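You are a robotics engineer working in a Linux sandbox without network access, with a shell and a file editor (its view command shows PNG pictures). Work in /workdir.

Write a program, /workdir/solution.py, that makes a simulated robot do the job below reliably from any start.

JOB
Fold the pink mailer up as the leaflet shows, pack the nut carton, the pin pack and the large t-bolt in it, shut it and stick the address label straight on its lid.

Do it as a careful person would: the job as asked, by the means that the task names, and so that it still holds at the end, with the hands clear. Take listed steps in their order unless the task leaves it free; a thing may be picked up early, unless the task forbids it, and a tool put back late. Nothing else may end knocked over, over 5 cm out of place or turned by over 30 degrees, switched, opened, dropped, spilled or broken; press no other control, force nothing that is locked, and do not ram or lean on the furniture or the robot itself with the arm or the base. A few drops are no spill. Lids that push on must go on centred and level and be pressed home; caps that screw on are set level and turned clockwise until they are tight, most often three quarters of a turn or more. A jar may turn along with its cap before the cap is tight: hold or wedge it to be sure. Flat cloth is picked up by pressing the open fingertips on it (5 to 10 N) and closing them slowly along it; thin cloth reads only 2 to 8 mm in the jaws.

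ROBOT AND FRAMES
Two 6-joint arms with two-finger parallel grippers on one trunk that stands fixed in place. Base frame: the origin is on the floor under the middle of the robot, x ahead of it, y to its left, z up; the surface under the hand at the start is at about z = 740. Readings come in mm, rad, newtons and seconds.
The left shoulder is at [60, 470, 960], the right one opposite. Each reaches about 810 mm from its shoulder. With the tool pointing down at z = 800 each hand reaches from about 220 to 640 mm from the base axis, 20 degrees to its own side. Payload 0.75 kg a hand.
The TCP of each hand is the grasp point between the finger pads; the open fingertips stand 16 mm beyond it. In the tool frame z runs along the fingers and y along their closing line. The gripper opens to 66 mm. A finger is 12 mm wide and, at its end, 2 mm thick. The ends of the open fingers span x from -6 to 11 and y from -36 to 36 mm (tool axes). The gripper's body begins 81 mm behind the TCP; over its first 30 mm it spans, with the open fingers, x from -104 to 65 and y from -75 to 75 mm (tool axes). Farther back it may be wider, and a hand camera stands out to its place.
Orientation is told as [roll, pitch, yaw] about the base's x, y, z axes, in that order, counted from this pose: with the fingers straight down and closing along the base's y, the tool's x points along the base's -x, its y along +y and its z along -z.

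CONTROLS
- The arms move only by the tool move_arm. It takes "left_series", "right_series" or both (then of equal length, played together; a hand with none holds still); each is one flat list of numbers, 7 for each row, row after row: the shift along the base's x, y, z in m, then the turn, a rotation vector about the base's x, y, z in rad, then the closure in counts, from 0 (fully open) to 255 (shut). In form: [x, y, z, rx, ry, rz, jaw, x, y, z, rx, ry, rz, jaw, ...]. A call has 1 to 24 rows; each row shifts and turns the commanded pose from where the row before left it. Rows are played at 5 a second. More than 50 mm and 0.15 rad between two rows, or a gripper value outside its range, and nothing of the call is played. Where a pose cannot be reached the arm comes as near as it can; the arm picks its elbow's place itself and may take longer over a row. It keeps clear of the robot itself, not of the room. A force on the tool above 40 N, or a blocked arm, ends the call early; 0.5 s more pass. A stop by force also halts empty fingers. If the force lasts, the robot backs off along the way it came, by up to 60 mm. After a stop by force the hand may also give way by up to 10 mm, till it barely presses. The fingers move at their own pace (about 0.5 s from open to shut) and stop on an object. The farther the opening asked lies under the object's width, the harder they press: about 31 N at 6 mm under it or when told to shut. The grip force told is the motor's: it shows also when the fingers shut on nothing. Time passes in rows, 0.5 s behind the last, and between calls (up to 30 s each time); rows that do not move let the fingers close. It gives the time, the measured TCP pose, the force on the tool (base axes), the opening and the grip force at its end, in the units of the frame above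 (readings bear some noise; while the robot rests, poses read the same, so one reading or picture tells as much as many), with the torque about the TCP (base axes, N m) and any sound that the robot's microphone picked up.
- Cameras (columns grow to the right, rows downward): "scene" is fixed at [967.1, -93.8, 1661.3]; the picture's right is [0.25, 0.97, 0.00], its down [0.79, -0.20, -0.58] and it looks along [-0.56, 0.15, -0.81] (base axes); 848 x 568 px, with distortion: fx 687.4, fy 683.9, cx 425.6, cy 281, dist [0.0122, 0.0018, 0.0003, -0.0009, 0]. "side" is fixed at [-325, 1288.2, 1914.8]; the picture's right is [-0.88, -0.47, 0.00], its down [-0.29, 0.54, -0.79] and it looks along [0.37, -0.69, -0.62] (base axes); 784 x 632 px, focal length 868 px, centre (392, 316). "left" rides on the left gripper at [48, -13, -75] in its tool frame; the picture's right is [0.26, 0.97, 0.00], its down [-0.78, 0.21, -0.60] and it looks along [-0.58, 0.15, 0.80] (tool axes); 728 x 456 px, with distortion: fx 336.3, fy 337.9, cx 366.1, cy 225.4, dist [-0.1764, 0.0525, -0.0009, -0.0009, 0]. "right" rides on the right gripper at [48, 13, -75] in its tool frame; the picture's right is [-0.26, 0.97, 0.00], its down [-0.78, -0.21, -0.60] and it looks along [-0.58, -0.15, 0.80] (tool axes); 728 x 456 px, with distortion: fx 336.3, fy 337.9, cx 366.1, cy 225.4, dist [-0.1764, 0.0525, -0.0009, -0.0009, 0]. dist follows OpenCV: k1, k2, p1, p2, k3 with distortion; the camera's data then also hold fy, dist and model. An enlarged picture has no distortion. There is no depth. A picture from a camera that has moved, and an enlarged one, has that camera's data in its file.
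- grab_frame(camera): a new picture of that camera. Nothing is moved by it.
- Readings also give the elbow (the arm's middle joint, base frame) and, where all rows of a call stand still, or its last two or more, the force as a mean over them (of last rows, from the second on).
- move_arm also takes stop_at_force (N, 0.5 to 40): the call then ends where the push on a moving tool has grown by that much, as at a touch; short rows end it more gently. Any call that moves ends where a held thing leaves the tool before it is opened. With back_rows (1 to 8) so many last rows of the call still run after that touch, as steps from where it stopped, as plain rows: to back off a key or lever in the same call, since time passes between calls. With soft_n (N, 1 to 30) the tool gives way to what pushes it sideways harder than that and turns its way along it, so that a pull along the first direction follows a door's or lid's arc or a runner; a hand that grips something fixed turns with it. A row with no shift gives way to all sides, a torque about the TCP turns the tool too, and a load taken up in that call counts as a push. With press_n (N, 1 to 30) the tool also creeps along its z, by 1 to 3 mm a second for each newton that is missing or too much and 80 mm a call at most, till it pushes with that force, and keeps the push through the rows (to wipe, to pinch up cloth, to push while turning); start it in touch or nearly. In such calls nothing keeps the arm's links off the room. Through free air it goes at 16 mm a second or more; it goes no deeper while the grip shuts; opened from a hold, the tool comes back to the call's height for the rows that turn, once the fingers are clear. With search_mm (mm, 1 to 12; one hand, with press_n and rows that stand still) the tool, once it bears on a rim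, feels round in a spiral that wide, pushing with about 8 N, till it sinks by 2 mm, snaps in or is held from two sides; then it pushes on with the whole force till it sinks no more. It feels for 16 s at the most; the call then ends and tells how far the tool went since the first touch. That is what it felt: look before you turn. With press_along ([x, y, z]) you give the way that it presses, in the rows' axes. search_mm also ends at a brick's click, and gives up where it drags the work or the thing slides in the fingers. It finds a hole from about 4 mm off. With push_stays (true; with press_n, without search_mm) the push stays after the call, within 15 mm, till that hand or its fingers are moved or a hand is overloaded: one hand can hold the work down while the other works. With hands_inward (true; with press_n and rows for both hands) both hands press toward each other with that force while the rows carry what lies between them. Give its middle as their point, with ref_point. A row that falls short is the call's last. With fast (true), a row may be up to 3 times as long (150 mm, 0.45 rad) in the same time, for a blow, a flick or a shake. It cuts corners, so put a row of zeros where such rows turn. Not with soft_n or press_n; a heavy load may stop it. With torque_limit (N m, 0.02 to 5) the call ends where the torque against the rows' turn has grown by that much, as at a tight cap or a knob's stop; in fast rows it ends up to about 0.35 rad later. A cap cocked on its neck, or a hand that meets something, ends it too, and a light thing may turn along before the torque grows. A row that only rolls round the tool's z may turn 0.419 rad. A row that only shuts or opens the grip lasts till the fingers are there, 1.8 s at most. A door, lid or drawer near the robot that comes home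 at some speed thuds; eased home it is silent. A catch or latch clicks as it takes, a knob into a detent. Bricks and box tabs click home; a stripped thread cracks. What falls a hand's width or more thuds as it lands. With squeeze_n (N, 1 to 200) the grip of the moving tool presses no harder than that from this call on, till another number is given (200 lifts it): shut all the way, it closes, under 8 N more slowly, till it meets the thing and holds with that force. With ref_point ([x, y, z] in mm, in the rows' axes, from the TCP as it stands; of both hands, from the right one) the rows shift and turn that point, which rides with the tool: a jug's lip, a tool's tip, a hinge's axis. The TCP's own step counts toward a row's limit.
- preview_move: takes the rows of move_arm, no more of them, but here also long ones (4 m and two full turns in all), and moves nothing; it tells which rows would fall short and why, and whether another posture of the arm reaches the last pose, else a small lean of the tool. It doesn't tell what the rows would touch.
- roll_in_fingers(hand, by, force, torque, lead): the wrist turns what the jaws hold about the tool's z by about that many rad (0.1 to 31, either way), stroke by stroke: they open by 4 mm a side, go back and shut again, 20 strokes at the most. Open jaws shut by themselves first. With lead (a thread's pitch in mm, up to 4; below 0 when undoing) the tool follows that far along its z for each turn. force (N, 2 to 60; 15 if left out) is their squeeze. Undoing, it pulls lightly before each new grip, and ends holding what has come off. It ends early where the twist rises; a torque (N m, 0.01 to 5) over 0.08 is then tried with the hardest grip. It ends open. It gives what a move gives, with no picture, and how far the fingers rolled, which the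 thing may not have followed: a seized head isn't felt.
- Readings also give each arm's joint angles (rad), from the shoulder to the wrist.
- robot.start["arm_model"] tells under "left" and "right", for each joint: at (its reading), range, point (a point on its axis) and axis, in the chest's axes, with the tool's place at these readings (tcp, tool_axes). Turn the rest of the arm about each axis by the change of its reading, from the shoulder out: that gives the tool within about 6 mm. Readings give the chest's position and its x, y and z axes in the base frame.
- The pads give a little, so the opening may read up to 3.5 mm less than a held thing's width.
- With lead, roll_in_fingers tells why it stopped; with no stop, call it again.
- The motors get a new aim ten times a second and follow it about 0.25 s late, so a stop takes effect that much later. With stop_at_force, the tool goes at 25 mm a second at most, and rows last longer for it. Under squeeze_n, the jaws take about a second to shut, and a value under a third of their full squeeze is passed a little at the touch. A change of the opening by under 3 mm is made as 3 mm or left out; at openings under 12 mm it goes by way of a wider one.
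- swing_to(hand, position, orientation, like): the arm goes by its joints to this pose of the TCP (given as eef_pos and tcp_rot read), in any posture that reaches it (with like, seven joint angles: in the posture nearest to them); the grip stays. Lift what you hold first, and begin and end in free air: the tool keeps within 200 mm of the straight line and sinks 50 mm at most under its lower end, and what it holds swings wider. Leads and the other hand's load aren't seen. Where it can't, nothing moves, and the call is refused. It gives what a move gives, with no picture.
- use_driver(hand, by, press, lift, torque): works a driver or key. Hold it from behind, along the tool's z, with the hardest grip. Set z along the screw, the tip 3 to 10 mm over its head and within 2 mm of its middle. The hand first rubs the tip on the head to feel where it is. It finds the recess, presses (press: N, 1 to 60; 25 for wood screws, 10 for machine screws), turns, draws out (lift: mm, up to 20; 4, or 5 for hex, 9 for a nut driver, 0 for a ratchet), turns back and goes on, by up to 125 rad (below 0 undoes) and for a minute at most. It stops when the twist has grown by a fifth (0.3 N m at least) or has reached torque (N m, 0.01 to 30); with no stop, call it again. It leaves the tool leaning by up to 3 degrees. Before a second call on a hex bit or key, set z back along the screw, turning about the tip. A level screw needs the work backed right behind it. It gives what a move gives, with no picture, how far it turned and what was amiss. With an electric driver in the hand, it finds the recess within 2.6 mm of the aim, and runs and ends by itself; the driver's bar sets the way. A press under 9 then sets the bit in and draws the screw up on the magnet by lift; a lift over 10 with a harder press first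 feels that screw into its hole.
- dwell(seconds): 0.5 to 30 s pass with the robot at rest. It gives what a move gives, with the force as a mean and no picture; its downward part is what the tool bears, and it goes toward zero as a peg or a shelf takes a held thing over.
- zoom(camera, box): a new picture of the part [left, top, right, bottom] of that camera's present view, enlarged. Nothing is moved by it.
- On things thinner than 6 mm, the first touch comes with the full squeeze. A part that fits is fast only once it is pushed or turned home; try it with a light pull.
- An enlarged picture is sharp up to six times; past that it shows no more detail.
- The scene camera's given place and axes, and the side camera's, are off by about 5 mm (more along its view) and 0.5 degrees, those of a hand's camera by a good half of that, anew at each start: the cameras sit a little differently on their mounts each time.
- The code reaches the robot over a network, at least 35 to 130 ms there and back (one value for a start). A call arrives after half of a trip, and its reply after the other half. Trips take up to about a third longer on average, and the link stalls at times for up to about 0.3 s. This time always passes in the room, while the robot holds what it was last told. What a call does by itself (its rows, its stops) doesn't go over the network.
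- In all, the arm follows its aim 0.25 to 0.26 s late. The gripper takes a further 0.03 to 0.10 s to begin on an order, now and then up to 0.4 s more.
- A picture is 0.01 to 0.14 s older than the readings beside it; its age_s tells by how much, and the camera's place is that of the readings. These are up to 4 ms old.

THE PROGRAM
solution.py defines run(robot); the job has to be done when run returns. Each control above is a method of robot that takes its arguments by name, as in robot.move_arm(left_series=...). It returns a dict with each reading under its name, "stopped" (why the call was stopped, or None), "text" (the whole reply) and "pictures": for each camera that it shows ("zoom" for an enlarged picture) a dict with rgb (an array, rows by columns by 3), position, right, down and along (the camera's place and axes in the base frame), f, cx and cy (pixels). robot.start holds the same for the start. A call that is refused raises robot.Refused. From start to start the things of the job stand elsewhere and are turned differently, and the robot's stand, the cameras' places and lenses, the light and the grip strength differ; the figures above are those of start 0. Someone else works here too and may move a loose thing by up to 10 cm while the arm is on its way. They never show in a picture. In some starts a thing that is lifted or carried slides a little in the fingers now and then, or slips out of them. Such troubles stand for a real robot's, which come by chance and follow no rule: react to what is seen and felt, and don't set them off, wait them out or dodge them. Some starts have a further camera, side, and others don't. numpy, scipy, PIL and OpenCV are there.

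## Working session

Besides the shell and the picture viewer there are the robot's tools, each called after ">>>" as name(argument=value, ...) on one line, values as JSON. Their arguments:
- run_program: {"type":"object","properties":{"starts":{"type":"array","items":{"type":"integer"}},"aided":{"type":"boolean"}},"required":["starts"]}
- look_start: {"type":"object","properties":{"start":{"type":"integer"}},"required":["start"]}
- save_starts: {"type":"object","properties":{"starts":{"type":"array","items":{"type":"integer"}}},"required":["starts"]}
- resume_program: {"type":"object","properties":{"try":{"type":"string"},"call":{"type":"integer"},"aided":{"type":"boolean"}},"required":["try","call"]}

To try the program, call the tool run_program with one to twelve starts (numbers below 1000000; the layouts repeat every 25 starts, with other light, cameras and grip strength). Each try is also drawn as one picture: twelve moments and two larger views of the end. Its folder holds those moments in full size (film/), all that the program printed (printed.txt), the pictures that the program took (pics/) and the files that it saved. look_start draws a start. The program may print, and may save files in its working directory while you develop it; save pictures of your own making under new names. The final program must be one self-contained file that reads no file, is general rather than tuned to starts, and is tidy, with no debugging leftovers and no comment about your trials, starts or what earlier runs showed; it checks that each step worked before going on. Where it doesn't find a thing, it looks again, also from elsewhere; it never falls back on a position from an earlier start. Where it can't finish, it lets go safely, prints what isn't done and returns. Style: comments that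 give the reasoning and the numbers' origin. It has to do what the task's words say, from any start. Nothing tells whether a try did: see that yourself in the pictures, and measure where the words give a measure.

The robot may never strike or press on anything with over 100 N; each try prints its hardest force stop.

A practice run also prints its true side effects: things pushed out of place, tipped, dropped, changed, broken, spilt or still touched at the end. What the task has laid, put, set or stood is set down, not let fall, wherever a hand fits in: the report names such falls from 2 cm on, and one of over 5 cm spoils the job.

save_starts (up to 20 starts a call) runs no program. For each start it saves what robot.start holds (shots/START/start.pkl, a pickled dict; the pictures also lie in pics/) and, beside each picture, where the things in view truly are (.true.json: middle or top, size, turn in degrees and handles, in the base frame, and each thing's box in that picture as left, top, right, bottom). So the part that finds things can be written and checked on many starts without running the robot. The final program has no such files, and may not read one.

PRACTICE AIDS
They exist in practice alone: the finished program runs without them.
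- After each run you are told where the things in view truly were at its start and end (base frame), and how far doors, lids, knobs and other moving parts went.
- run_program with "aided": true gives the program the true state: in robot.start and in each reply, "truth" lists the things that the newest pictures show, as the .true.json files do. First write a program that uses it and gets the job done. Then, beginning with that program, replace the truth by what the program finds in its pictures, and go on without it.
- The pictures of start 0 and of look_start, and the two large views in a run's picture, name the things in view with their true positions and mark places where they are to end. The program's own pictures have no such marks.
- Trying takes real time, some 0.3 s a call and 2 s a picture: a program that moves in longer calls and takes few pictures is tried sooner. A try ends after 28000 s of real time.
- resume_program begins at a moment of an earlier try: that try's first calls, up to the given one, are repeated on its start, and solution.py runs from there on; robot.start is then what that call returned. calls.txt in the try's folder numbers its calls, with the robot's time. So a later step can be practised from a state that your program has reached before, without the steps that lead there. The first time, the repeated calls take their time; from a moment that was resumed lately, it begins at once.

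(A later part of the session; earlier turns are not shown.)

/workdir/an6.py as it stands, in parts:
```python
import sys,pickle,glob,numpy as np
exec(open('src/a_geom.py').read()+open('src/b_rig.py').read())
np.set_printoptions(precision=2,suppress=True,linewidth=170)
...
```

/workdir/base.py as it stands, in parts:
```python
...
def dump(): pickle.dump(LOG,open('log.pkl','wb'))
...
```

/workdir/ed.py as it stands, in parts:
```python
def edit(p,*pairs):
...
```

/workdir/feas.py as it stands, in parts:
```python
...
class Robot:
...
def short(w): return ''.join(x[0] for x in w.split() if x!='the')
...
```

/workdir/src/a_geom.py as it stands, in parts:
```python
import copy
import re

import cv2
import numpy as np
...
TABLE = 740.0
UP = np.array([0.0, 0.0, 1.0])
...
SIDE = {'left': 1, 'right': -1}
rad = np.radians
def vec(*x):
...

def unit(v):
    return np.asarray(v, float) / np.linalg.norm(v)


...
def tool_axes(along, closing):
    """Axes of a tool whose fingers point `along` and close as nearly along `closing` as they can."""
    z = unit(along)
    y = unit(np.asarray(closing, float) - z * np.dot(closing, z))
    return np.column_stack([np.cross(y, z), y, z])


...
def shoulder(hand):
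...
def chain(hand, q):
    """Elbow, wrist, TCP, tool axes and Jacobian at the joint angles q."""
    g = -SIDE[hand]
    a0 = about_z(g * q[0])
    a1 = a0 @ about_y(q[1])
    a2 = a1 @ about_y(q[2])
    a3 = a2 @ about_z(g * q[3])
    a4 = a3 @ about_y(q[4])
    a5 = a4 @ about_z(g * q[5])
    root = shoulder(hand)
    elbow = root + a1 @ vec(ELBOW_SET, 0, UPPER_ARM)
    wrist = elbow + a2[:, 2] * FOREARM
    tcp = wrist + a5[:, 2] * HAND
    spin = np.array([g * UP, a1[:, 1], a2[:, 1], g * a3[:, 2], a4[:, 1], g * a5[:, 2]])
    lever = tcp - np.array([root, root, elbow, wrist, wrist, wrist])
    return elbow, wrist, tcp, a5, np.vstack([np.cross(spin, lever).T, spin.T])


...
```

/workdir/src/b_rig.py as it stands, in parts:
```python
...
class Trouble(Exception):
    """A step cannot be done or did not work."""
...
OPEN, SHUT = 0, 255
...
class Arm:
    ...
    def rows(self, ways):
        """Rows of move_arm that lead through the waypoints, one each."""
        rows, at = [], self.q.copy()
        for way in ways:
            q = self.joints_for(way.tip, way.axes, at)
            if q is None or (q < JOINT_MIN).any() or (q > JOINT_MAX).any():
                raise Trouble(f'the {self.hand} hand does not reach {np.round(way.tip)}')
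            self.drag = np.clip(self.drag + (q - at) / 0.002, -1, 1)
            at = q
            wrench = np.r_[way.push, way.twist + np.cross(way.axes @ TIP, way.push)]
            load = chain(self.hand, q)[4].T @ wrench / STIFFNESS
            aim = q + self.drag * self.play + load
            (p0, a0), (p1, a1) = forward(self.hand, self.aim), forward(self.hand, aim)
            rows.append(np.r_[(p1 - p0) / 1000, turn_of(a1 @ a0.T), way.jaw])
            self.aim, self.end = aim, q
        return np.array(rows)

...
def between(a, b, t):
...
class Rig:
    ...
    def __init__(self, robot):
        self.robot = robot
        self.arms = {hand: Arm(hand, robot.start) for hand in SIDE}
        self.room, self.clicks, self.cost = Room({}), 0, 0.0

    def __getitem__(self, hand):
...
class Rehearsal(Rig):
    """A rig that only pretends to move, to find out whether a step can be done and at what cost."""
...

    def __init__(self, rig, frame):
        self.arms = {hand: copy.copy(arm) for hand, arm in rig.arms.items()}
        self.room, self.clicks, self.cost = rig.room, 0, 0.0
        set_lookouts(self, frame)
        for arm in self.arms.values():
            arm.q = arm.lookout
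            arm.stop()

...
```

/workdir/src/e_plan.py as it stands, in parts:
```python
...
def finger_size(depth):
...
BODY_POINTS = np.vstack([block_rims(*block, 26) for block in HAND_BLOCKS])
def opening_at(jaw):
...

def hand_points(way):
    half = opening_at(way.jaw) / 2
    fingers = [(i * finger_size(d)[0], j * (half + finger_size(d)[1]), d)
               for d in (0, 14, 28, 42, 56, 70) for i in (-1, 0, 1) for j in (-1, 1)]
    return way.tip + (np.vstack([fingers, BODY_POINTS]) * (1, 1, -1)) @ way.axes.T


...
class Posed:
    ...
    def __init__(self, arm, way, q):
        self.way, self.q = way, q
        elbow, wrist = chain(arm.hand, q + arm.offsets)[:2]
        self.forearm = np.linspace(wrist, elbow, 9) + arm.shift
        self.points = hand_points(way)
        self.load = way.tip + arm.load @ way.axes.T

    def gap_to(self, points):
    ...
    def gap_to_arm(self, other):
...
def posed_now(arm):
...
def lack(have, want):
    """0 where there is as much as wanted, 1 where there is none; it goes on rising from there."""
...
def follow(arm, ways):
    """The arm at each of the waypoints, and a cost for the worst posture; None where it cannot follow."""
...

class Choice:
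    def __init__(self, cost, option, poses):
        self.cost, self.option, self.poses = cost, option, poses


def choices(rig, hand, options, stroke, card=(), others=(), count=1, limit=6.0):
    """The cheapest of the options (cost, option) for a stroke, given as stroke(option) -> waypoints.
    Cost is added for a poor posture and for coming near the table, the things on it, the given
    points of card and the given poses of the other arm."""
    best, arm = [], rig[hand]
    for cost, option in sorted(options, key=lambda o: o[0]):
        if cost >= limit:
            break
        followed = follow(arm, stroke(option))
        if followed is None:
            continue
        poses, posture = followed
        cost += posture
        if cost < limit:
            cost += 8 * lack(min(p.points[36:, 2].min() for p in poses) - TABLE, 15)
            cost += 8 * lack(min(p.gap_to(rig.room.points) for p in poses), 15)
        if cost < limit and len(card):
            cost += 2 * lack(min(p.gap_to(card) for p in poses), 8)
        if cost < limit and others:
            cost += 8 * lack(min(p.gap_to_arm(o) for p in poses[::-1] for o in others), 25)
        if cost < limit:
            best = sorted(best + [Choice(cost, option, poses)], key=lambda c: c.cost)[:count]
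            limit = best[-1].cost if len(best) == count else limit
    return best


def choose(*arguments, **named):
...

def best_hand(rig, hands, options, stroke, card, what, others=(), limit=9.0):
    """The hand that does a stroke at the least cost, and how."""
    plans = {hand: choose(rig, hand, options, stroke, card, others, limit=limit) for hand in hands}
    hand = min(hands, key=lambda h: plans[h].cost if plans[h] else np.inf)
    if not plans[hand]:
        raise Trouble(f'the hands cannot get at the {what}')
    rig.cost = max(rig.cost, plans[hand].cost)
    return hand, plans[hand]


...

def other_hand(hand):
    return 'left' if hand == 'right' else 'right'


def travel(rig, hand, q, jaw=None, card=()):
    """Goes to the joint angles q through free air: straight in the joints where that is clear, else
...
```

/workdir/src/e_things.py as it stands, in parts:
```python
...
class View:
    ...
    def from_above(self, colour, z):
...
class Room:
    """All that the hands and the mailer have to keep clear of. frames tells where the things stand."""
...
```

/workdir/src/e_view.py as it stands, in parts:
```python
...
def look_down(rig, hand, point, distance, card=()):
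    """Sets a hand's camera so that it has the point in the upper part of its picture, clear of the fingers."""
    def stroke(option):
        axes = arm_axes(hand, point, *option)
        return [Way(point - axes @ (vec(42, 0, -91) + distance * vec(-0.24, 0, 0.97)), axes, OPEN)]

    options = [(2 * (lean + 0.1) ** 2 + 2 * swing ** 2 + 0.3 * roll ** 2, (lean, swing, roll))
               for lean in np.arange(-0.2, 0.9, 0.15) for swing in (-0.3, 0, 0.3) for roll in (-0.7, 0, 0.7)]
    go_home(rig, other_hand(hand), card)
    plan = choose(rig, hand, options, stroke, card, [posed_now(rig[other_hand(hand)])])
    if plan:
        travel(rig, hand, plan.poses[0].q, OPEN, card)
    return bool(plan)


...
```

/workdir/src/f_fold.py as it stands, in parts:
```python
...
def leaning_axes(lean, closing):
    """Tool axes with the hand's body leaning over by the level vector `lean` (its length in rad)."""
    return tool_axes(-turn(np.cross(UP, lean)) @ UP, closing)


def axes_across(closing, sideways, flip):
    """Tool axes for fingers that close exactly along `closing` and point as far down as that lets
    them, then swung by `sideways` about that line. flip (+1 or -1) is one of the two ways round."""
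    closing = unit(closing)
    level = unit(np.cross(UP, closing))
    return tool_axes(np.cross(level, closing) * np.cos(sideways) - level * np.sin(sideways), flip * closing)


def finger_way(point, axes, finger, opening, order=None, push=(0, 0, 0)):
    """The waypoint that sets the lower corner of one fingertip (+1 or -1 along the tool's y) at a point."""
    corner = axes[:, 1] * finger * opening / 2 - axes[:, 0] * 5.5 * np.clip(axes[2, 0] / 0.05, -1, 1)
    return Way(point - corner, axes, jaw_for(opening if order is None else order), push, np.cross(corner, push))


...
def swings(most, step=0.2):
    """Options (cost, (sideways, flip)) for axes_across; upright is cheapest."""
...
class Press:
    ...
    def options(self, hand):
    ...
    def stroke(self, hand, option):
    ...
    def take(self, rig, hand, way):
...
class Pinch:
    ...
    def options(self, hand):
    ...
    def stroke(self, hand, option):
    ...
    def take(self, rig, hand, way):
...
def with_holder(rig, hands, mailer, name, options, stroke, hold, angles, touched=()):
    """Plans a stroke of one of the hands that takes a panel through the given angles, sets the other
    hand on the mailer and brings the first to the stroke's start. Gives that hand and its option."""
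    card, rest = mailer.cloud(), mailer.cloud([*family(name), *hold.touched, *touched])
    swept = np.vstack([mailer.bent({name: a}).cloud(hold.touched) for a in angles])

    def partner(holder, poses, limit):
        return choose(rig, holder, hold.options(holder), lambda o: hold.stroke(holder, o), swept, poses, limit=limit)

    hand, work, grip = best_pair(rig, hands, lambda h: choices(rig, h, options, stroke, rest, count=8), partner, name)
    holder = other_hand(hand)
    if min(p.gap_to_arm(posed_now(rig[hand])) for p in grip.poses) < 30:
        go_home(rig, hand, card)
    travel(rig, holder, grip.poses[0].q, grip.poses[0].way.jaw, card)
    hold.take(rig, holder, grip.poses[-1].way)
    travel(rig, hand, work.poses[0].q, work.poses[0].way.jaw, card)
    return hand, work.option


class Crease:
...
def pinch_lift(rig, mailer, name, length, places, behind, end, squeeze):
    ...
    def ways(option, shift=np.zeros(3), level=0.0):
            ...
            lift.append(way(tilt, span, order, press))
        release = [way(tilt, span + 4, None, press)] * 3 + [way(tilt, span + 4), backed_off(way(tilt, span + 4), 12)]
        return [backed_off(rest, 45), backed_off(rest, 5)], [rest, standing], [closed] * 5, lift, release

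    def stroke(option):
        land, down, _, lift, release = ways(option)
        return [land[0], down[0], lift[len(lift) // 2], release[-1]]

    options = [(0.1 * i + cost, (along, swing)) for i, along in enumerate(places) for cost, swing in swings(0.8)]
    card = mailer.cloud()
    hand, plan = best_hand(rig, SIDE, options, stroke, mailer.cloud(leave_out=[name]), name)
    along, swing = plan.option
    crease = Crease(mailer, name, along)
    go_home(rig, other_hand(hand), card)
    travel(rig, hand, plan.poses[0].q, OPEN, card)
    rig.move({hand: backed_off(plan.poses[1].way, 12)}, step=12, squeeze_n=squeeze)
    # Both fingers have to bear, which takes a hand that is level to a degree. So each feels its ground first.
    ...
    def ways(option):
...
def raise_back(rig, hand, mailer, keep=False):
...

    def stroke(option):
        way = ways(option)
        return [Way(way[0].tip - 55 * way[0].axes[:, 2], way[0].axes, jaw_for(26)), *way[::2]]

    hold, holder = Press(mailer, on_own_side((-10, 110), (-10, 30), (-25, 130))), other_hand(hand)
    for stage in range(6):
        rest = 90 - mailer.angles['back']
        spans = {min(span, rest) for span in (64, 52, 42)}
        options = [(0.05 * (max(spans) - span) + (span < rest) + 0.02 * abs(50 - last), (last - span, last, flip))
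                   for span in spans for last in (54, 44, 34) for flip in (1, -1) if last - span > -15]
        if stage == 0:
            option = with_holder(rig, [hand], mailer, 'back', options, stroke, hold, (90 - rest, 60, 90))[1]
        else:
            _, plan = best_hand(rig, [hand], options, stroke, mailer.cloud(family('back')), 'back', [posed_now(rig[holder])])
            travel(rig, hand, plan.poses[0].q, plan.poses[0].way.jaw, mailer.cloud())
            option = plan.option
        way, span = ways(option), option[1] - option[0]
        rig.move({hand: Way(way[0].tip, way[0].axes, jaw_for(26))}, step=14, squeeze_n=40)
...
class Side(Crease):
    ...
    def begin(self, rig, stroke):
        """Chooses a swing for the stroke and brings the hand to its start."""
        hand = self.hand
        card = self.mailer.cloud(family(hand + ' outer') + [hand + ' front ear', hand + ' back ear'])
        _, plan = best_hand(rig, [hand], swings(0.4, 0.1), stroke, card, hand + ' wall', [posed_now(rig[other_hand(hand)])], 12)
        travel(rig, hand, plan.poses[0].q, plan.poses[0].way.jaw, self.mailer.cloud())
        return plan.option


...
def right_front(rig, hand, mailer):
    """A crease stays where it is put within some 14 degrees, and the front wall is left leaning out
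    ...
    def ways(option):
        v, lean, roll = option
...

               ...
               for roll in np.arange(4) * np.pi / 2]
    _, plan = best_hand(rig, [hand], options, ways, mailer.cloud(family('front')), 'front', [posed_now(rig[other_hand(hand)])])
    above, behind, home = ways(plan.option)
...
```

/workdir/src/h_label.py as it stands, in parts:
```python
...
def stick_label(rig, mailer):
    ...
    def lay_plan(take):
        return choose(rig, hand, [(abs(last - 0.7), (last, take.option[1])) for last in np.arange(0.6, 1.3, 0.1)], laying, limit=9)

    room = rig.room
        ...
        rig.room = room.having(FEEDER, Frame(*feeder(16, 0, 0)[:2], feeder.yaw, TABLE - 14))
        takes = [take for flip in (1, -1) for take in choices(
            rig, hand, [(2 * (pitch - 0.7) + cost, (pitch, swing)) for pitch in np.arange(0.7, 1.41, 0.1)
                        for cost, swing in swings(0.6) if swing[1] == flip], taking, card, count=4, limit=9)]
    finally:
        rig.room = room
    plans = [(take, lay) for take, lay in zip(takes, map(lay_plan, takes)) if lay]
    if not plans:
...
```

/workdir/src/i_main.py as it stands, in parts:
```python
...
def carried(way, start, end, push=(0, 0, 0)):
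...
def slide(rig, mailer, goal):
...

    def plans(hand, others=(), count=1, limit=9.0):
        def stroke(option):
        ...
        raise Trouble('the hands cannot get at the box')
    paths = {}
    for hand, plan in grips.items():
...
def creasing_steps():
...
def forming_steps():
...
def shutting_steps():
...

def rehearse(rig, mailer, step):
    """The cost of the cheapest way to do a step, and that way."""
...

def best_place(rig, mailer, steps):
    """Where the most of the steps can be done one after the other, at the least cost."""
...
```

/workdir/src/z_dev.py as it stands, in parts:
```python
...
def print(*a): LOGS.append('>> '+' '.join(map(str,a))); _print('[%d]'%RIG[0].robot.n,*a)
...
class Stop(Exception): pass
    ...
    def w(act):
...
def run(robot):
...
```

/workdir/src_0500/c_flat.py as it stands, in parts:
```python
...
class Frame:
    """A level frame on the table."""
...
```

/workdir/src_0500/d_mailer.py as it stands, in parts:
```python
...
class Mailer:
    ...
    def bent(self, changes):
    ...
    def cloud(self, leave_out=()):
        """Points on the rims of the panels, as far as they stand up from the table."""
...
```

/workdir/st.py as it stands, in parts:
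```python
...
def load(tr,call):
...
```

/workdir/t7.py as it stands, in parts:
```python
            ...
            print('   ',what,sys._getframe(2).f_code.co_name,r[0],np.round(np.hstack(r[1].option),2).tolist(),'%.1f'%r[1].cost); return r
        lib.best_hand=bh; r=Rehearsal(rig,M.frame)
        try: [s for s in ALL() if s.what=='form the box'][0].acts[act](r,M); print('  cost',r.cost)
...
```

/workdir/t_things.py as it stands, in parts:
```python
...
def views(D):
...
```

```bash
cd /workdir; cat > t9.py <<'E'
from st import *
import cProfile,pstats
rig,M=load('057_start6',89); M=Mailer(Frame(320,-80,rad(24)))
for s in creasing_steps():
    t=time.time(); c=rehearse(rig,M,s)[0]; print(s.what,'%.1f %.2fs'%(c,time.time()-t)); M=M.bent(s.usual)
M=Mailer(Frame(380,-20,0),M.angles); rig.room=Room({})
def f():
  global M
  for s in forming_steps()+shutting_steps()[:-2]:
    t=time.time(); c=rehearse(rig,M,s)[0]; print(s.what,'%.1f %.2fs'%(c,time.time()-t)); M=M.bent(s.usual)
cProfile.run('f()','/tmp/p'); pstats.Stats('/tmp/p').sort_stats('cumtime').print_stats(22)
E
python3 t9.py | cut -c1-140 | grep -v "^$"
```

```text
lift the left inner 4.1 0.15s
lift the right inner 0.0 0.09s
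lift the front 0.3 0.31s
fold the front 1.3 1.08s
lift the left back ear 1.6 0.13s
fold the left back ear 2.7 12.86s
lift the right back ear 0.1 0.10s
fold the right back ear 2.4 5.22s
raise the back 2.0 0.59s
fold the left front ear 2.0 2.45s
fold the right front ear 2.1 1.92s
form the box 3.8 3.24s
fold the flap 0.3 0.46s
fold the left wing 1.2 2.67s
fold the right wing 2.7 2.61s
lower the lid 0.3 0.12s
shut the lid 1.2 2.02s
Wed Dec 30 11:37:49 2026    /tmp/p
         12682268 function calls (12570204 primitive calls) in 15.487 seconds
   Ordered by: cumulative time
   List reduced from 291 to 22 due to restriction <22>
   ncalls  tottime  percall  cumtime  percall filename:lineno(function)
        1    0.000    0.000   15.487   15.487 {built-in method builtins.exec}
        1    0.000    0.000   15.487   15.487 <string>:1(<module>)
        1    0.000    0.000   15.487   15.487 /workdir/t9.py:7(f)
        8    0.000    0.000   15.487    1.936 /workdir/src/i_main.py:151(rehearse)
       61    0.034    0.001   13.397    0.220 /workdir/src/e_plan.py:127(choices)
        9    0.001    0.000   12.602    1.400 /workdir/src/f_fold.py:102(with_holder)
       51    0.000    0.000   12.451    0.244 /workdir/src/e_plan.py:153(choose)
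        9    0.001    0.000   11.914    1.324 /workdir/src/e_plan.py:167(best_pair)
       39    0.001    0.000   10.967    0.281 /workdir/src/f_fold.py:108(partner)
        4    0.000    0.000    7.607    1.902 /workdir/src/i_main.py:105(<lambda>)
     3636    0.128    0.000    6.205    0.002 /workdir/src/e_plan.py:108(follow)
        4    0.000    0.000    5.739    1.435 /workdir/src/g_pack.py:97(fold_on_lid)
100889/12550    0.033    0.000    5.383    0.000 {built-in method builtins.min}
        2    0.000    0.000    5.275    2.638 /workdir/src/i_main.py:140(<lambda>)
    43323    0.103    0.000    5.006    0.000 /workdir/src/e_plan.py:86(gap_to)
    13027    0.098    0.000    4.429    0.000 /workdir/src/e_plan.py:79(__init__)
        2    0.000    0.000    4.367    2.183 /workdir/src/f_fold.py:265(fold_front_ear)
    44029    1.765    0.000    4.033    0.000 /workdir/src/e_plan.py:62(hand_gap)
        2    0.000    0.000    3.240    1.620 /workdir/src/f_fold.py:352(form_box)
    33560    0.691    0.000    2.993    0.000 /workdir/src/a_geom.py:74(chain)
    13027    0.446    0.000    2.943    0.000 /workdir/src/e_plan.py:48(hand_points)
    13200    0.033    0.000    2.778    0.000 /workdir/src/e_plan.py:92(gap_to_arm)
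```

```bash
cd /workdir; cp -r src src_1140; python3 - <<'E'
from ed import *
edit('a_geom.py',("import copy\nimport re\n","import copy\nimport functools\nimport re\n"),
("""    spin = np.array([g * UP, a1[:, 1], a2[:, 1], g * a3[:, 2], a4[:, 1], g * a5[:, 2]])
    lever = tcp - np.array([root, root, elbow, wrist, wrist, wrist])
    return elbow, wrist, tcp, a5, np.vstack([np.cross(spin, lever).T, spin.T])
""","""    return elbow, wrist, tcp, a5, [g * UP, a1[:, 1], a2[:, 1], g * a3[:, 2], a4[:, 1], g * a5[:, 2]]


def jacobian(hand, q):
    elbow, wrist, tcp, _, spin = chain(hand, q)
    lever = tcp - np.array([shoulder(hand)] * 2 + [elbow] + [wrist] * 3)
    return np.hstack([np.cross(spin, lever), spin]).T
"""),
('"""Elbow, wrist, TCP, tool axes and Jacobian at the joint angles q."""','"""Elbow, wrist, TCP, tool axes and the joints\' axes at the joint angles q."""'),
("""    root = shoulder(hand)
    elbow = root + a1""","""    elbow = shoulder(hand) + a1"""),
("""def unit(v):""","""def cross(a, b):
    return vec(a[1] * b[2] - a[2] * b[1], a[2] * b[0] - a[0] * b[2], a[0] * b[1] - a[1] * b[0])


def unit(v):"""),
("np.column_stack([np.cross(y, z), y, z])","np.array([cross(y, z), y, z]).T"))
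edit('b_rig.py',("chain(self.hand, q)[4].T","jacobian(self.hand, q).T"))
edit('e_plan.py',("""def hand_points(way):
    half = opening_at(way.jaw) / 2
    fingers = [(i * finger_size(d)[0], j * (half + finger_size(d)[1]), d)
               for d in (0, 14, 28, 42, 56, 70) for i in (-1, 0, 1) for j in (-1, 1)]
    return way.tip + (np.vstack([fingers, BODY_POINTS]) * (1, 1, -1)) @ way.axes.T
""","""@functools.cache
def hand_points(opening):
    fingers = [(i * finger_size(d)[0], j * (opening / 2 + finger_size(d)[1]), d)
               for d in (0, 14, 28, 42, 56, 70) for i in (-1, 0, 1) for j in (-1, 1)]
    return np.vstack([fingers, BODY_POINTS]) * (1, 1, -1)
"""),
("self.points = hand_points(way)","self.points = way.tip + hand_points(round(opening_at(way.jaw))) @ way.axes.T"),
("self.forearm = np.linspace(wrist, elbow, 9) + arm.shift","self.forearm = wrist + arm.shift + np.outer(np.arange(9) / 8, elbow - wrist)"))
between('e_plan.py','def choices(','def best_hand(','''class Stroke:
    """The options (cost, option) of a hand for a stroke, given as ways(option) -> waypoints. Cost is added
    for a poor posture and for coming near the table, the things on it and the given points of card."""

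    def __init__(self, rig, hand, options, ways, card=()):
        self.rig, self.hand, self.ways, self.card = rig, hand, ways, card
        self.options, self.known = sorted(options, key=lambda o: o[0]), {}

    def judge(self, cost, option):
        poses, posture = follow(self.rig[self.hand], self.ways(option)) or ([], np.inf)
        cost += posture
        for weight, wanted, gap in ((8, 15, lambda p: p.points[36:, 2].min() - TABLE), (2, 8, lambda p: p.gap_to(self.card)),
                                    (8, 15, lambda p: p.gap_to(self.rig.room.points))):
            if cost < HOPELESS:
                cost += weight * lack(min(map(gap, poses)), wanted)
        return Choice(cost, option, poses)

    def best(self, others=(), count=1, limit=HOPELESS):
        """The cheapest choices, with cost added for coming near the given poses of the other arm."""
        best = []
        for i, (cost, option) in enumerate(self.options):
            if cost >= limit:
                break
            alone = self.known[i] = self.known.get(i) or self.judge(cost, option)
            cost = alone.cost
            for mine, other in ((mine, other) for mine in alone.poses[::-1] for other in others):
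                if cost >= limit:
                    break
                cost = max(cost, alone.cost + 8 * lack(mine.gap_to_arm(other), 25))
            if cost < limit:
                best = sorted(best + [Choice(cost, option, alone.poses)], key=lambda c: c.cost)[:count]
                limit = best[-1].cost if len(best) == count else limit
        return best


''')
between('e_plan.py','def best_hand(','def other_hand(','''def best_hand(rig, hands, options, ways, card, what, others=()):
    """The hand that does a stroke at the least cost, and how."""
    plans = [(hand, plan) for hand in hands for plan in Stroke(rig, hand, options, ways, card).best(others, 1, rig.limit)]
    if not plans:
        raise Trouble(f'the hands cannot get at the {what}')
    hand, plan = min(plans, key=lambda each: each[1].cost)
    rig.cost = max(rig.cost, plan.cost)
    return hand, plan


def best_pair(rig, firsts, seconds, what):
    """The cheapest way to do one of the strokes `firsts` while the other hand does its stroke in `seconds`."""
    best, limit = None, rig.limit
    for hand, first in sorted(((s.hand, c) for s in firsts for c in s.best((), 8, limit)), key=lambda each: each[1].cost):
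        for second in seconds[other_hand(hand)].best(first.poses, 1, limit - first.cost - 0.1):
            best, limit = (hand, first, second), first.cost + second.cost
    if best is None:
        raise Trouble(f'the hands cannot get at the {what}')
    rig.cost = max(rig.cost, limit)
    return best


''')
edit('e_plan.py',("class Choice:","# A stroke that costs 2 just grazes the card or passes a thing at 7 mm. Up to FAIR it is taken as it is.\nFAIR, HOPELESS = 4.0, 11.0\n\n\nclass Choice:"))
edit('b_rig.py',("        self.room, self.clicks, self.cost = Room({}), 0, 0.0\n","        self.room, self.clicks, self.cost, self.limit = Room({}), 0, 0.0, HOPELESS\n"),
("""    def __init__(self, rig, frame):""","""    def __init__(self, rig, frame, limit):"""),
("self.room, self.clicks, self.cost = rig.room, 0, 0.0","self.room, self.clicks, self.cost, self.limit = rig.room, 0, 0.0, limit"))
edit('f_fold.py',("""    def partner(holder, poses, limit):
        return choose(rig, holder, hold.options(holder), lambda o: hold.stroke(holder, o), swept, poses, limit=limit)

    hand, work, grip = best_pair(rig, hands, lambda h: choices(rig, h, options, stroke, rest, count=8), partner, name)
""","""    grips = {h: Stroke(rig, h, hold.options(h), functools.partial(hold.stroke, h), swept) for h in map(other_hand, hands)}
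    hand, work, grip = best_pair(rig, [Stroke(rig, h, options, stroke, rest) for h in hands], grips, name)
"""),("for a in angles])\n\n","for a in angles])\n"),
("[posed_now(rig[other_hand(hand)])], 12)","[posed_now(rig[other_hand(hand)])])"),
("options = [(0.1 * i + cost, (along, swing)) for i, along in enumerate(places) for cost, swing in swings(0.8)]",
 "# Swung farther over, a fingertip meets the edge with its very corner only, and rides over it.\n    options = [(0.1 * i + 5 * cost, (along, swing)) for i, along in enumerate(places) for cost, swing in swings(0.5, 0.1)]"),
("""        spans = {min(span, rest) for span in (64, 52, 42)}
""","""        spans = {rest} if keep and rest < 56 else {min(span, rest) for span in (64, 52, 42)}
"""),
("for last in (54, 44, 34) for flip","for last in (60, 54, 44, 34) for flip"))
edit('e_view.py',("""    plan = choose(rig, hand, options, stroke, card, [posed_now(rig[other_hand(hand)])])
    if plan:
        travel(rig, hand, plan.poses[0].q, OPEN, card)
    return bool(plan)
""","""    plans = Stroke(rig, hand, options, stroke, card).best([posed_now(rig[other_hand(hand)])], 1, 6)
    for plan in plans:
        travel(rig, hand, plan.poses[0].q, OPEN, card)
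    return bool(plans)
"""))
edit('h_label.py',("""        return choose(rig, hand, [(abs(last - 0.7), (last, take.option[1])) for last in np.arange(0.6, 1.3, 0.1)], laying, limit=9)
""","""        options = [(abs(last - 0.7), (last, take.option[1])) for last in np.arange(0.6, 1.3, 0.1)]
        return Stroke(rig, hand, options, laying).best(limit=rig.limit)
"""),("""for take in choices(
            rig, hand, [(2 * (pitch - 0.7) + cost, (pitch, swing)) for pitch in np.arange(0.7, 1.41, 0.1)
                        for cost, swing in swings(0.6) if swing[1] == flip], taking, card, count=4, limit=9)]""","""for take in Stroke(
            rig, hand, [(2 * (pitch - 0.7) + cost, (pitch, swing)) for pitch in np.arange(0.7, 1.41, 0.1)
                        for cost, swing in swings(0.6) if swing[1] == flip], taking, card).best(count=4)]"""),
("[(take, lay) for take, lay in zip(takes, map(lay_plan, takes)) if lay]","[(take, lay) for take in takes for lay in lay_plan(take)]"))
between('i_main.py','    def plans(hand, others','    paths = {}','''    def ways(hand, option):
        way = holds[hand].stroke(hand, option)
        return way + [carried(w, start, goal) for w in (way[-1], way[0])]

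    strokes = {hand: Stroke(rig, hand, hold.options(hand), functools.partial(ways, hand), mailer.cloud(hold.touched))
               for hand, hold in holds.items()}
    if boxed:
        grips = dict(sorted(((hand, plan) for hand in SIDE for plan in strokes[hand].best()), key=lambda each: each[1].cost)[:1])
    else:
        grips = dict(zip(SIDE, best_pair(rig, [strokes['left']], strokes, 'mailer')[1:]))
    if not grips:
        raise Trouble('the hands cannot get at the box')
''')
between('i_main.py','def rehearse(','def best_place(','''def rehearse(rig, mailer, step, limit=HOPELESS):
    """The cost of the cheapest way to do a step, and that way."""
    best = np.inf, None
    for act in step.acts:
        rehearsal = Rehearsal(rig, mailer.frame, min(limit, best[0]))
        try:
            act(rehearsal, mailer)
            best = rehearsal.cost, act
        except Trouble:
            pass
    return best


''')
E
grep -n "choose\|choices(\|chain(" src/*.py; sed -i 's/Rehearsal(rig,M.frame)/Rehearsal(rig,M.frame,HOPELESS)/' feas.py st.py t5.py t7.py; sed -i 's/np\.cross(UP, closing)/cross(UP, closing)/; s/np\.cross(level, closing)/cross(level, closing)/; s/np\.cross(corner, push)/cross(corner, push)/; s/np\.cross(UP, lean)/cross(UP, lean)/' src/f_fold.py; sed -i 's/np\.cross(/cross(/g' src/f_fold.py src/b_rig.py src/g_pack.py src/h_label.py;  python3 t9.py | cut -c1-140 | grep -v "^$"
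```

```text
src/a_geom.py:79:def chain(hand, q):
src/a_geom.py:95:    elbow, wrist, tcp, _, spin = chain(hand, q)
src/a_geom.py:101:    return chain(hand, q)[2:4]
src/e_plan.py:81:        elbow, wrist = chain(arm.hand, q + arm.offsets)[:2]
lift the left inner 4.0 0.10s
lift the right inner 0.0 0.05s
lift the front 0.3 0.17s
fold the front 1.3 0.53s
lift the left back ear 1.4 0.08s
fold the left back ear 2.7 1.80s
lift the right back ear 0.1 0.06s
fold the right back ear 2.4 0.98s
raise the back 2.0 0.22s
fold the left front ear 2.0 0.33s
fold the right front ear 2.1 0.30s
form the box 3.8 1.71s
fold the flap 0.3 0.28s
fold the left wing 1.2 0.29s
fold the right wing 2.7 0.29s
lower the lid 0.3 0.07s
shut the lid 1.2 0.44s
Wed Dec 30 11:38:52 2026    /tmp/p
         2771376 function calls (2754086 primitive calls) in 3.708 seconds
   Ordered by: cumulative time
   List reduced from 292 to 22 due to restriction <22>
   ncalls  tottime  percall  cumtime  percall filename:lineno(function)
        1    0.000    0.000    3.709    3.709 {built-in method builtins.exec}
        1    0.000    0.000    3.709    3.709 <string>:1(<module>)
        1    0.000    0.000    3.709    3.709 /workdir/t9.py:7(f)
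        8    0.000    0.000    3.709    0.464 /workdir/src/i_main.py:149(rehearse)
       90    0.010    0.000    2.410    0.027 /workdir/src/e_plan.py:148(best)
        4    0.000    0.000    2.334    0.583 /workdir/src/i_main.py:103(<lambda>)
        9    0.002    0.000    2.172    0.241 /workdir/src/f_fold.py:102(with_holder)
     1196    0.008    0.000    2.040    0.002 /workdir/src/e_plan.py:139(judge)
        9    0.000    0.000    1.759    0.195 /workdir/src/e_plan.py:176(best_pair)
        2    0.000    0.000    1.704    0.852 /workdir/src/f_fold.py:350(form_box)
    11749    0.027    0.000    1.238    0.000 /workdir/src/e_plan.py:86(gap_to)
        4    0.000    0.000    1.180    0.295 /workdir/src/f_fold.py:494(close_side)
28190/15965    0.009    0.000    0.985    0.000 {built-in method builtins.min}
    11730    0.448    0.000    0.969    0.000 /workdir/src/e_plan.py:62(hand_gap)
      185    0.016    0.000    0.876    0.005 /workdir/src/b_rig.py:110(move)
        4    0.002    0.000    0.858    0.214 /workdir/src/g_pack.py:97(fold_on_lid)
        8    0.000    0.000    0.805    0.101 /workdir/src/f_fold.py:389(begin)
       37    0.001    0.000    0.776    0.021 /workdir/src/e_plan.py:192(travel)
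       11    0.001    0.000    0.652    0.059 /workdir/src/e_plan.py:166(best_hand)
        2    0.001    0.000    0.629    0.315 /workdir/src/f_fold.py:263(fold_front_ear)
      185    0.034    0.000    0.620    0.003 /workdir/src/b_rig.py:62(rows)
        4    0.000    0.000    0.606    0.152 /workdir/src/f_fold.py:427(roll_side)
```

```bash
cd /workdir; cat > maps.py <<'E'
from st import *
part=int(sys.argv[1]); rig=Rig(Robot()); out={}
S={short(s.what)+('2' if s.what=='fold the flap' else ''):s for s in creasing_steps()+forming_steps()+shutting_steps()[:-2]}
G=[(x,y,w) for x in range(300,421,20) for y in(-160,-110,-60,-10,40) for w in(-32,-16,0,16,32)][part::2]
for g in G:
    M=Mailer(Frame(g[0],g[1],rad(g[2]))); st={}
    for k,s in S.items():
        out[g,k]=rehearse(rig,M,s,6)[0]; M=M.bent(s.usual); st[k]=M
    M=st['rb'].bent({'front':0}); out[g,'lfD']=rehearse(rig,M,S['lf'],6)[0]; out[g,'ffD']=rehearse(rig,M.bent({'front':10}),S['ff'],6)[0]
pickle.dump(out,open(f'/tmp/maps{part}.pkl','wb'))
E
cat > showmaps.py <<'E'
import pickle,sys
o={**pickle.load(open('/tmp/maps0.pkl','rb')),**pickle.load(open('/tmp/maps1.pkl','rb'))}
for ks in sys.argv[1:]:
    print(ks,'   rows y=40..-160; blocks yaw -32..32; cols x=300..420')
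    for y in(40,-10,-60,-110,-160):
        print('%5d '%y+'  '.join(''.join((lambda c:'.' if c>5.99 else str(int(c)))(max(o[(x,y,w),k] for k in ks.split('+'))) for x in range(300,421,20)) for w in(-32,-16,0,16,32)))
E
python3 maps.py 0 & python3 maps.py 1; wait; python3 showmaps.py lli+lri lf ff llbe lrbe flbe+frbe rb lfD ffD flfe+frfe fb ff2 flw+frw ll+sl
```

```text
lli+lri    rows y=40..-160; blocks yaw -32..32; cols x=300..420
   40 .112333  0011223  0000112  0000011  .000111
  -10 .000001  0000000  0000001  0000011  .000112
  -60 .011112  0001112  0111223  1123345  .222122
 -110 .222345  222334.  3445...  2112223  ..10000
 -160 .......  2234...  011223.  0000000  .200000
lf    rows y=40..-160; blocks yaw -32..32; cols x=300..420
   40 0000000  .200000  ...0000  .200000  1000000
  -10 0000000  .200000  ...0000  .200000  0000000
  -60 0000000  .200000  ...0000  .200000  0000000
 -110 0000000  .200000  ...0000  .200000  0000000
 -160 0000000  .200000  ...0000  .200000  0000000
ff    rows y=40..-160; blocks yaw -32..32; cols x=300..420
   40 1100000  ..10000  ....101  ..10001  1001112
  -10 1100001  ..10000  ....100  ..10000  1111001
  -60 1011124  ..10011  ....111  ..10111  1100010
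 -110 11235..  ..11123  ....111  ..11111  1111221
 -160 35.....  ..224..  ....223  ..22422  1111243
llbe    rows y=40..-160; blocks yaw -32..32; cols x=300..420
   40 0000112  0000112  0000112  0000012  0000012
  -10 111234.  111234.  011234.  011234.  001235.
  -60 34.....  34.....  35.....  2344...  1122234
 -110 112....  1124...  11123..  0111223  0000011
 -160 000113.  0001123  0000112  0000001  0000000
lrbe    rows y=40..-160; blocks yaw -32..32; cols x=300..420
   40 12334..  2345...  2335...  2234...  2234...
  -10 0001134  0001234  0011223  0011223  0111223
  -60 0000001  0000001  0000001  0000011  0000011
 -110 0000000  0000000  0000000  0000000  0000000
 -160 0000000  0000000  0000000  0000000  0000000
flbe+frbe    rows y=40..-160; blocks yaw -32..32; cols x=300..420
   40 433234.  222334.  22345..  ...555.  ..545..
  -10 4444333  2323343  1112334  3455555  4343444
  -60 44455..  33345..  23345..  32345..  43324..
 -110 .......  .......  .......  .......  35.....
 -160 34.....  45.....  .......  .......  .......
rb    rows y=40..-160; blocks yaw -32..32; cols x=300..420
   40 2211122  1122235  1121223  2111111  2111111
  -10 2112111  1111112  1222234  1111123  2121111
  -60 2111111  2211111  1111122  1122334  2122234
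 -110 2222223  1111111  2111112  3222233  3345...
 -160 2234445  2222122  2221122  4333334  .......
lfD    rows y=40..-160; blocks yaw -32..32; cols x=300..420
   40 0000000  .200000  ...0000  .200000  1000000
  -10 0000000  .200000  ...0000  .200000  0000000
  -60 0000000  .200000  ...0000  .200000  0000000
 -110 0000000  .200000  ...0000  .200000  0000000
 -160 0000000  .200000  ...0000  .200000  0000000
ffD    rows y=40..-160; blocks yaw -32..32; cols x=300..420
   40 13....3  ..1...4  ....433  ..23321  1442223
  -10 14.3332  ..1.333  ....333  ..1..44  14...33
  -60 1422234  ..22211  ....433  ..1..44  12...33
 -110 1234...  ..11123  ....111  ..2..33  1133.32
 -160 4......  ..234..  ....233  ..5..22  445...4
flfe+frfe    rows y=40..-160; blocks yaw -32..32; cols x=300..420
   40 ...3111  .......  ..32222  ....333  ...3222
  -10 ...4222  ......4  ..22221  ......4  ...4211
  -60 ...4233  ....333  ..33222  .......  ...3111
 -110 ...534.  ....223  ..43322  .......  ...3111
 -160 .......  ...3345  ..43223  ...2223  ....5..
fb    rows y=40..-160; blocks yaw -32..32; cols x=300..420
   40 ...5443  .....54  .554444  .55.544  ....333
  -10 ...5333  ....554  .111111  .....54  ...5433
  -60 ....333  .233344  .......  ....554  ...5444
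 -110 ....344  ...5332  .......  .......  .......
 -160 .......  .......  .......  .......  .......
ff2    rows y=40..-160; blocks yaw -32..32; cols x=300..420
   40 000012.  0000000  0000000  0000001  0012...
  -10 00013..  0000000  0000000  0000000  00002..
  -60 0125...  0000001  0000000  0000000  000002.
 -110 2......  000013.  0000000  0000000  0000013
 -160 .......  0124...  0000001  0000000  0000123
flw+frw    rows y=40..-160; blocks yaw -32..32; cols x=300..420
   40 .......  5544333  5555222  .555534  .......
  -10 .......  5544222  5555222  .555523  .......
  -60 .......  5544223  5555222  .555522  .......
 -110 .......  55554..  5555223  .55..45  .......
 -160 .......  .......  .......  .......  .......
ll+sl    rows y=40..-160; blocks yaw -32..32; cols x=300..420
   40 0000000  5000011  .000011  ...0011  1.0115.
  -10 0000013  .000001  .000112  .00000.  0000001
  -60 .1115..  .000112  .00001.  5000112  0000.00
 -110 24.....  .......  .11112.  5001112  1212201
 -160 .......  .......  .22....  .2113..  1331234
```

```bash
cd /workdir
cat t_things.py | head -30; cat > t10.py <<'E'
from t_things import *
ims=[]
for s in (14,3,1,18,20,13):
    D=load(s); V=views(D); w=np.array([v.from_above('wood',TABLE) for v in V])
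    im=np.uint8(127+127*(w.max(0)>.5)-127*((w.min(0)<-.5)&(w.max(0)<=.5)))[:100,140:440]
    ims.append(cv2.putText(cv2.resize(im,None,fx=1.5,fy=1.5),str(s),(5,140),0,.8,128,2))
cv2.imwrite('v/a.png',np.vstack([np.hstack(ims[i:i+2]) for i in(0,2,4)]))
E
rm -f v/a.png; python3 t10.py | tail -3
```

```text
from mos import *
import time,sys
def way_of(c,h):
    g=SIDE[h]; m=np.column_stack([unit((.26*g,.97,0)),unit((-.78,.21*g,-.6)),unit((-.58,.15*g,.8))]); R=c.axes@np.linalg.inv(m)
    return Way(c.place+R@(TIP-vec(48,-13*g,-75)),R,OPEN)
def views(D):
    A=arms(D); cal=[(h,A[h].true_camera(Camera(p),st)) for h,st,p,ok in D['views']]
    return [View(c,way_of(c,h)) for h,c in cal],{k:View(Camera(*D[k]),way_of(Camera(*D[k]),k[0])) for k in D if isinstance(k,tuple)}
def tf(D,n):
    T=D['truth']; B=tblank(T); Bc=Frame(*D['B']); t=T[{'board':'sample board','label':'address label'}.get(n,n)]
    F=Frame(*Bc(B.local(vec(*t['centre'])))[:2],rad(t['yaw']+(90 if n=='label' else -90))+Bc.yaw-B.yaw,740 if n in('board','label') else 752)
    return Frame(*F(-40,0,0)[:2],F.yaw) if n=='label' else F
def d(F,T,sym): return '%4.1f %4.1f %4.1f'%(*T.local(F.origin)[:2],(np.degrees(F.yaw-T.yaw)+sym/2)%sym-sym/2)
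if __name__=='__main__':
  for s in ST:
    D=load(s); cal,V=views(D); out='%2d'%s; t0=time.time()
    for th,h in[(BOARD,'left'),(FEEDER,'right')]+[(i,'left') for i in ITEMS]:
        T=tf(D,th.name); sym=180 if th.name in('board','nut carton') else 360; ok=(CELLS[...,0]>190)&(CELLS[...,0]<620)
        if th in(BOARD,FEEDER):
            vs=[V[h,0],V[h,1],cal[6],cal[13]]; F,sh=refine(th,vs,search(th,vs,T.origin[2],ok&(CELLS[...,1]*SIDE[h]>0))); out+=' | rough '+d(F,T,sym)+' %.2f'%sh
        vs=[V[h,'z']]; F,sh=refine(th,vs,search(th,vs,T.origin[2],ok)); out+=' | '+th.name[:3]+' '+d(F,T,sym)+' %.2f'%sh
    print(out,'%.0fs'%(time.time()-t0),flush=True)Traceback (most recent call last):
  File "/workdir/t10.py", line 4, in <module>
    D=load(s); V=views(D); w=np.array([v.from_above('wood',TABLE) for v in V])
                                       ^^^^^^^^^^^^
AttributeError: 'list' object has no attribute 'from_above'
```

View /workdir/v/a.png

```text
The path /workdir/v/a.png does not exist. Please provide a valid path.
```

```bash
cd /workdir; sed -i 's/V=views(D); w=/V=views(D); V=V[0]+[v for k,v in V[1].items() if k[1]!="z"]; w=/' t10.py; python3 t10.py | tail -3
```

```text
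(no output)
```

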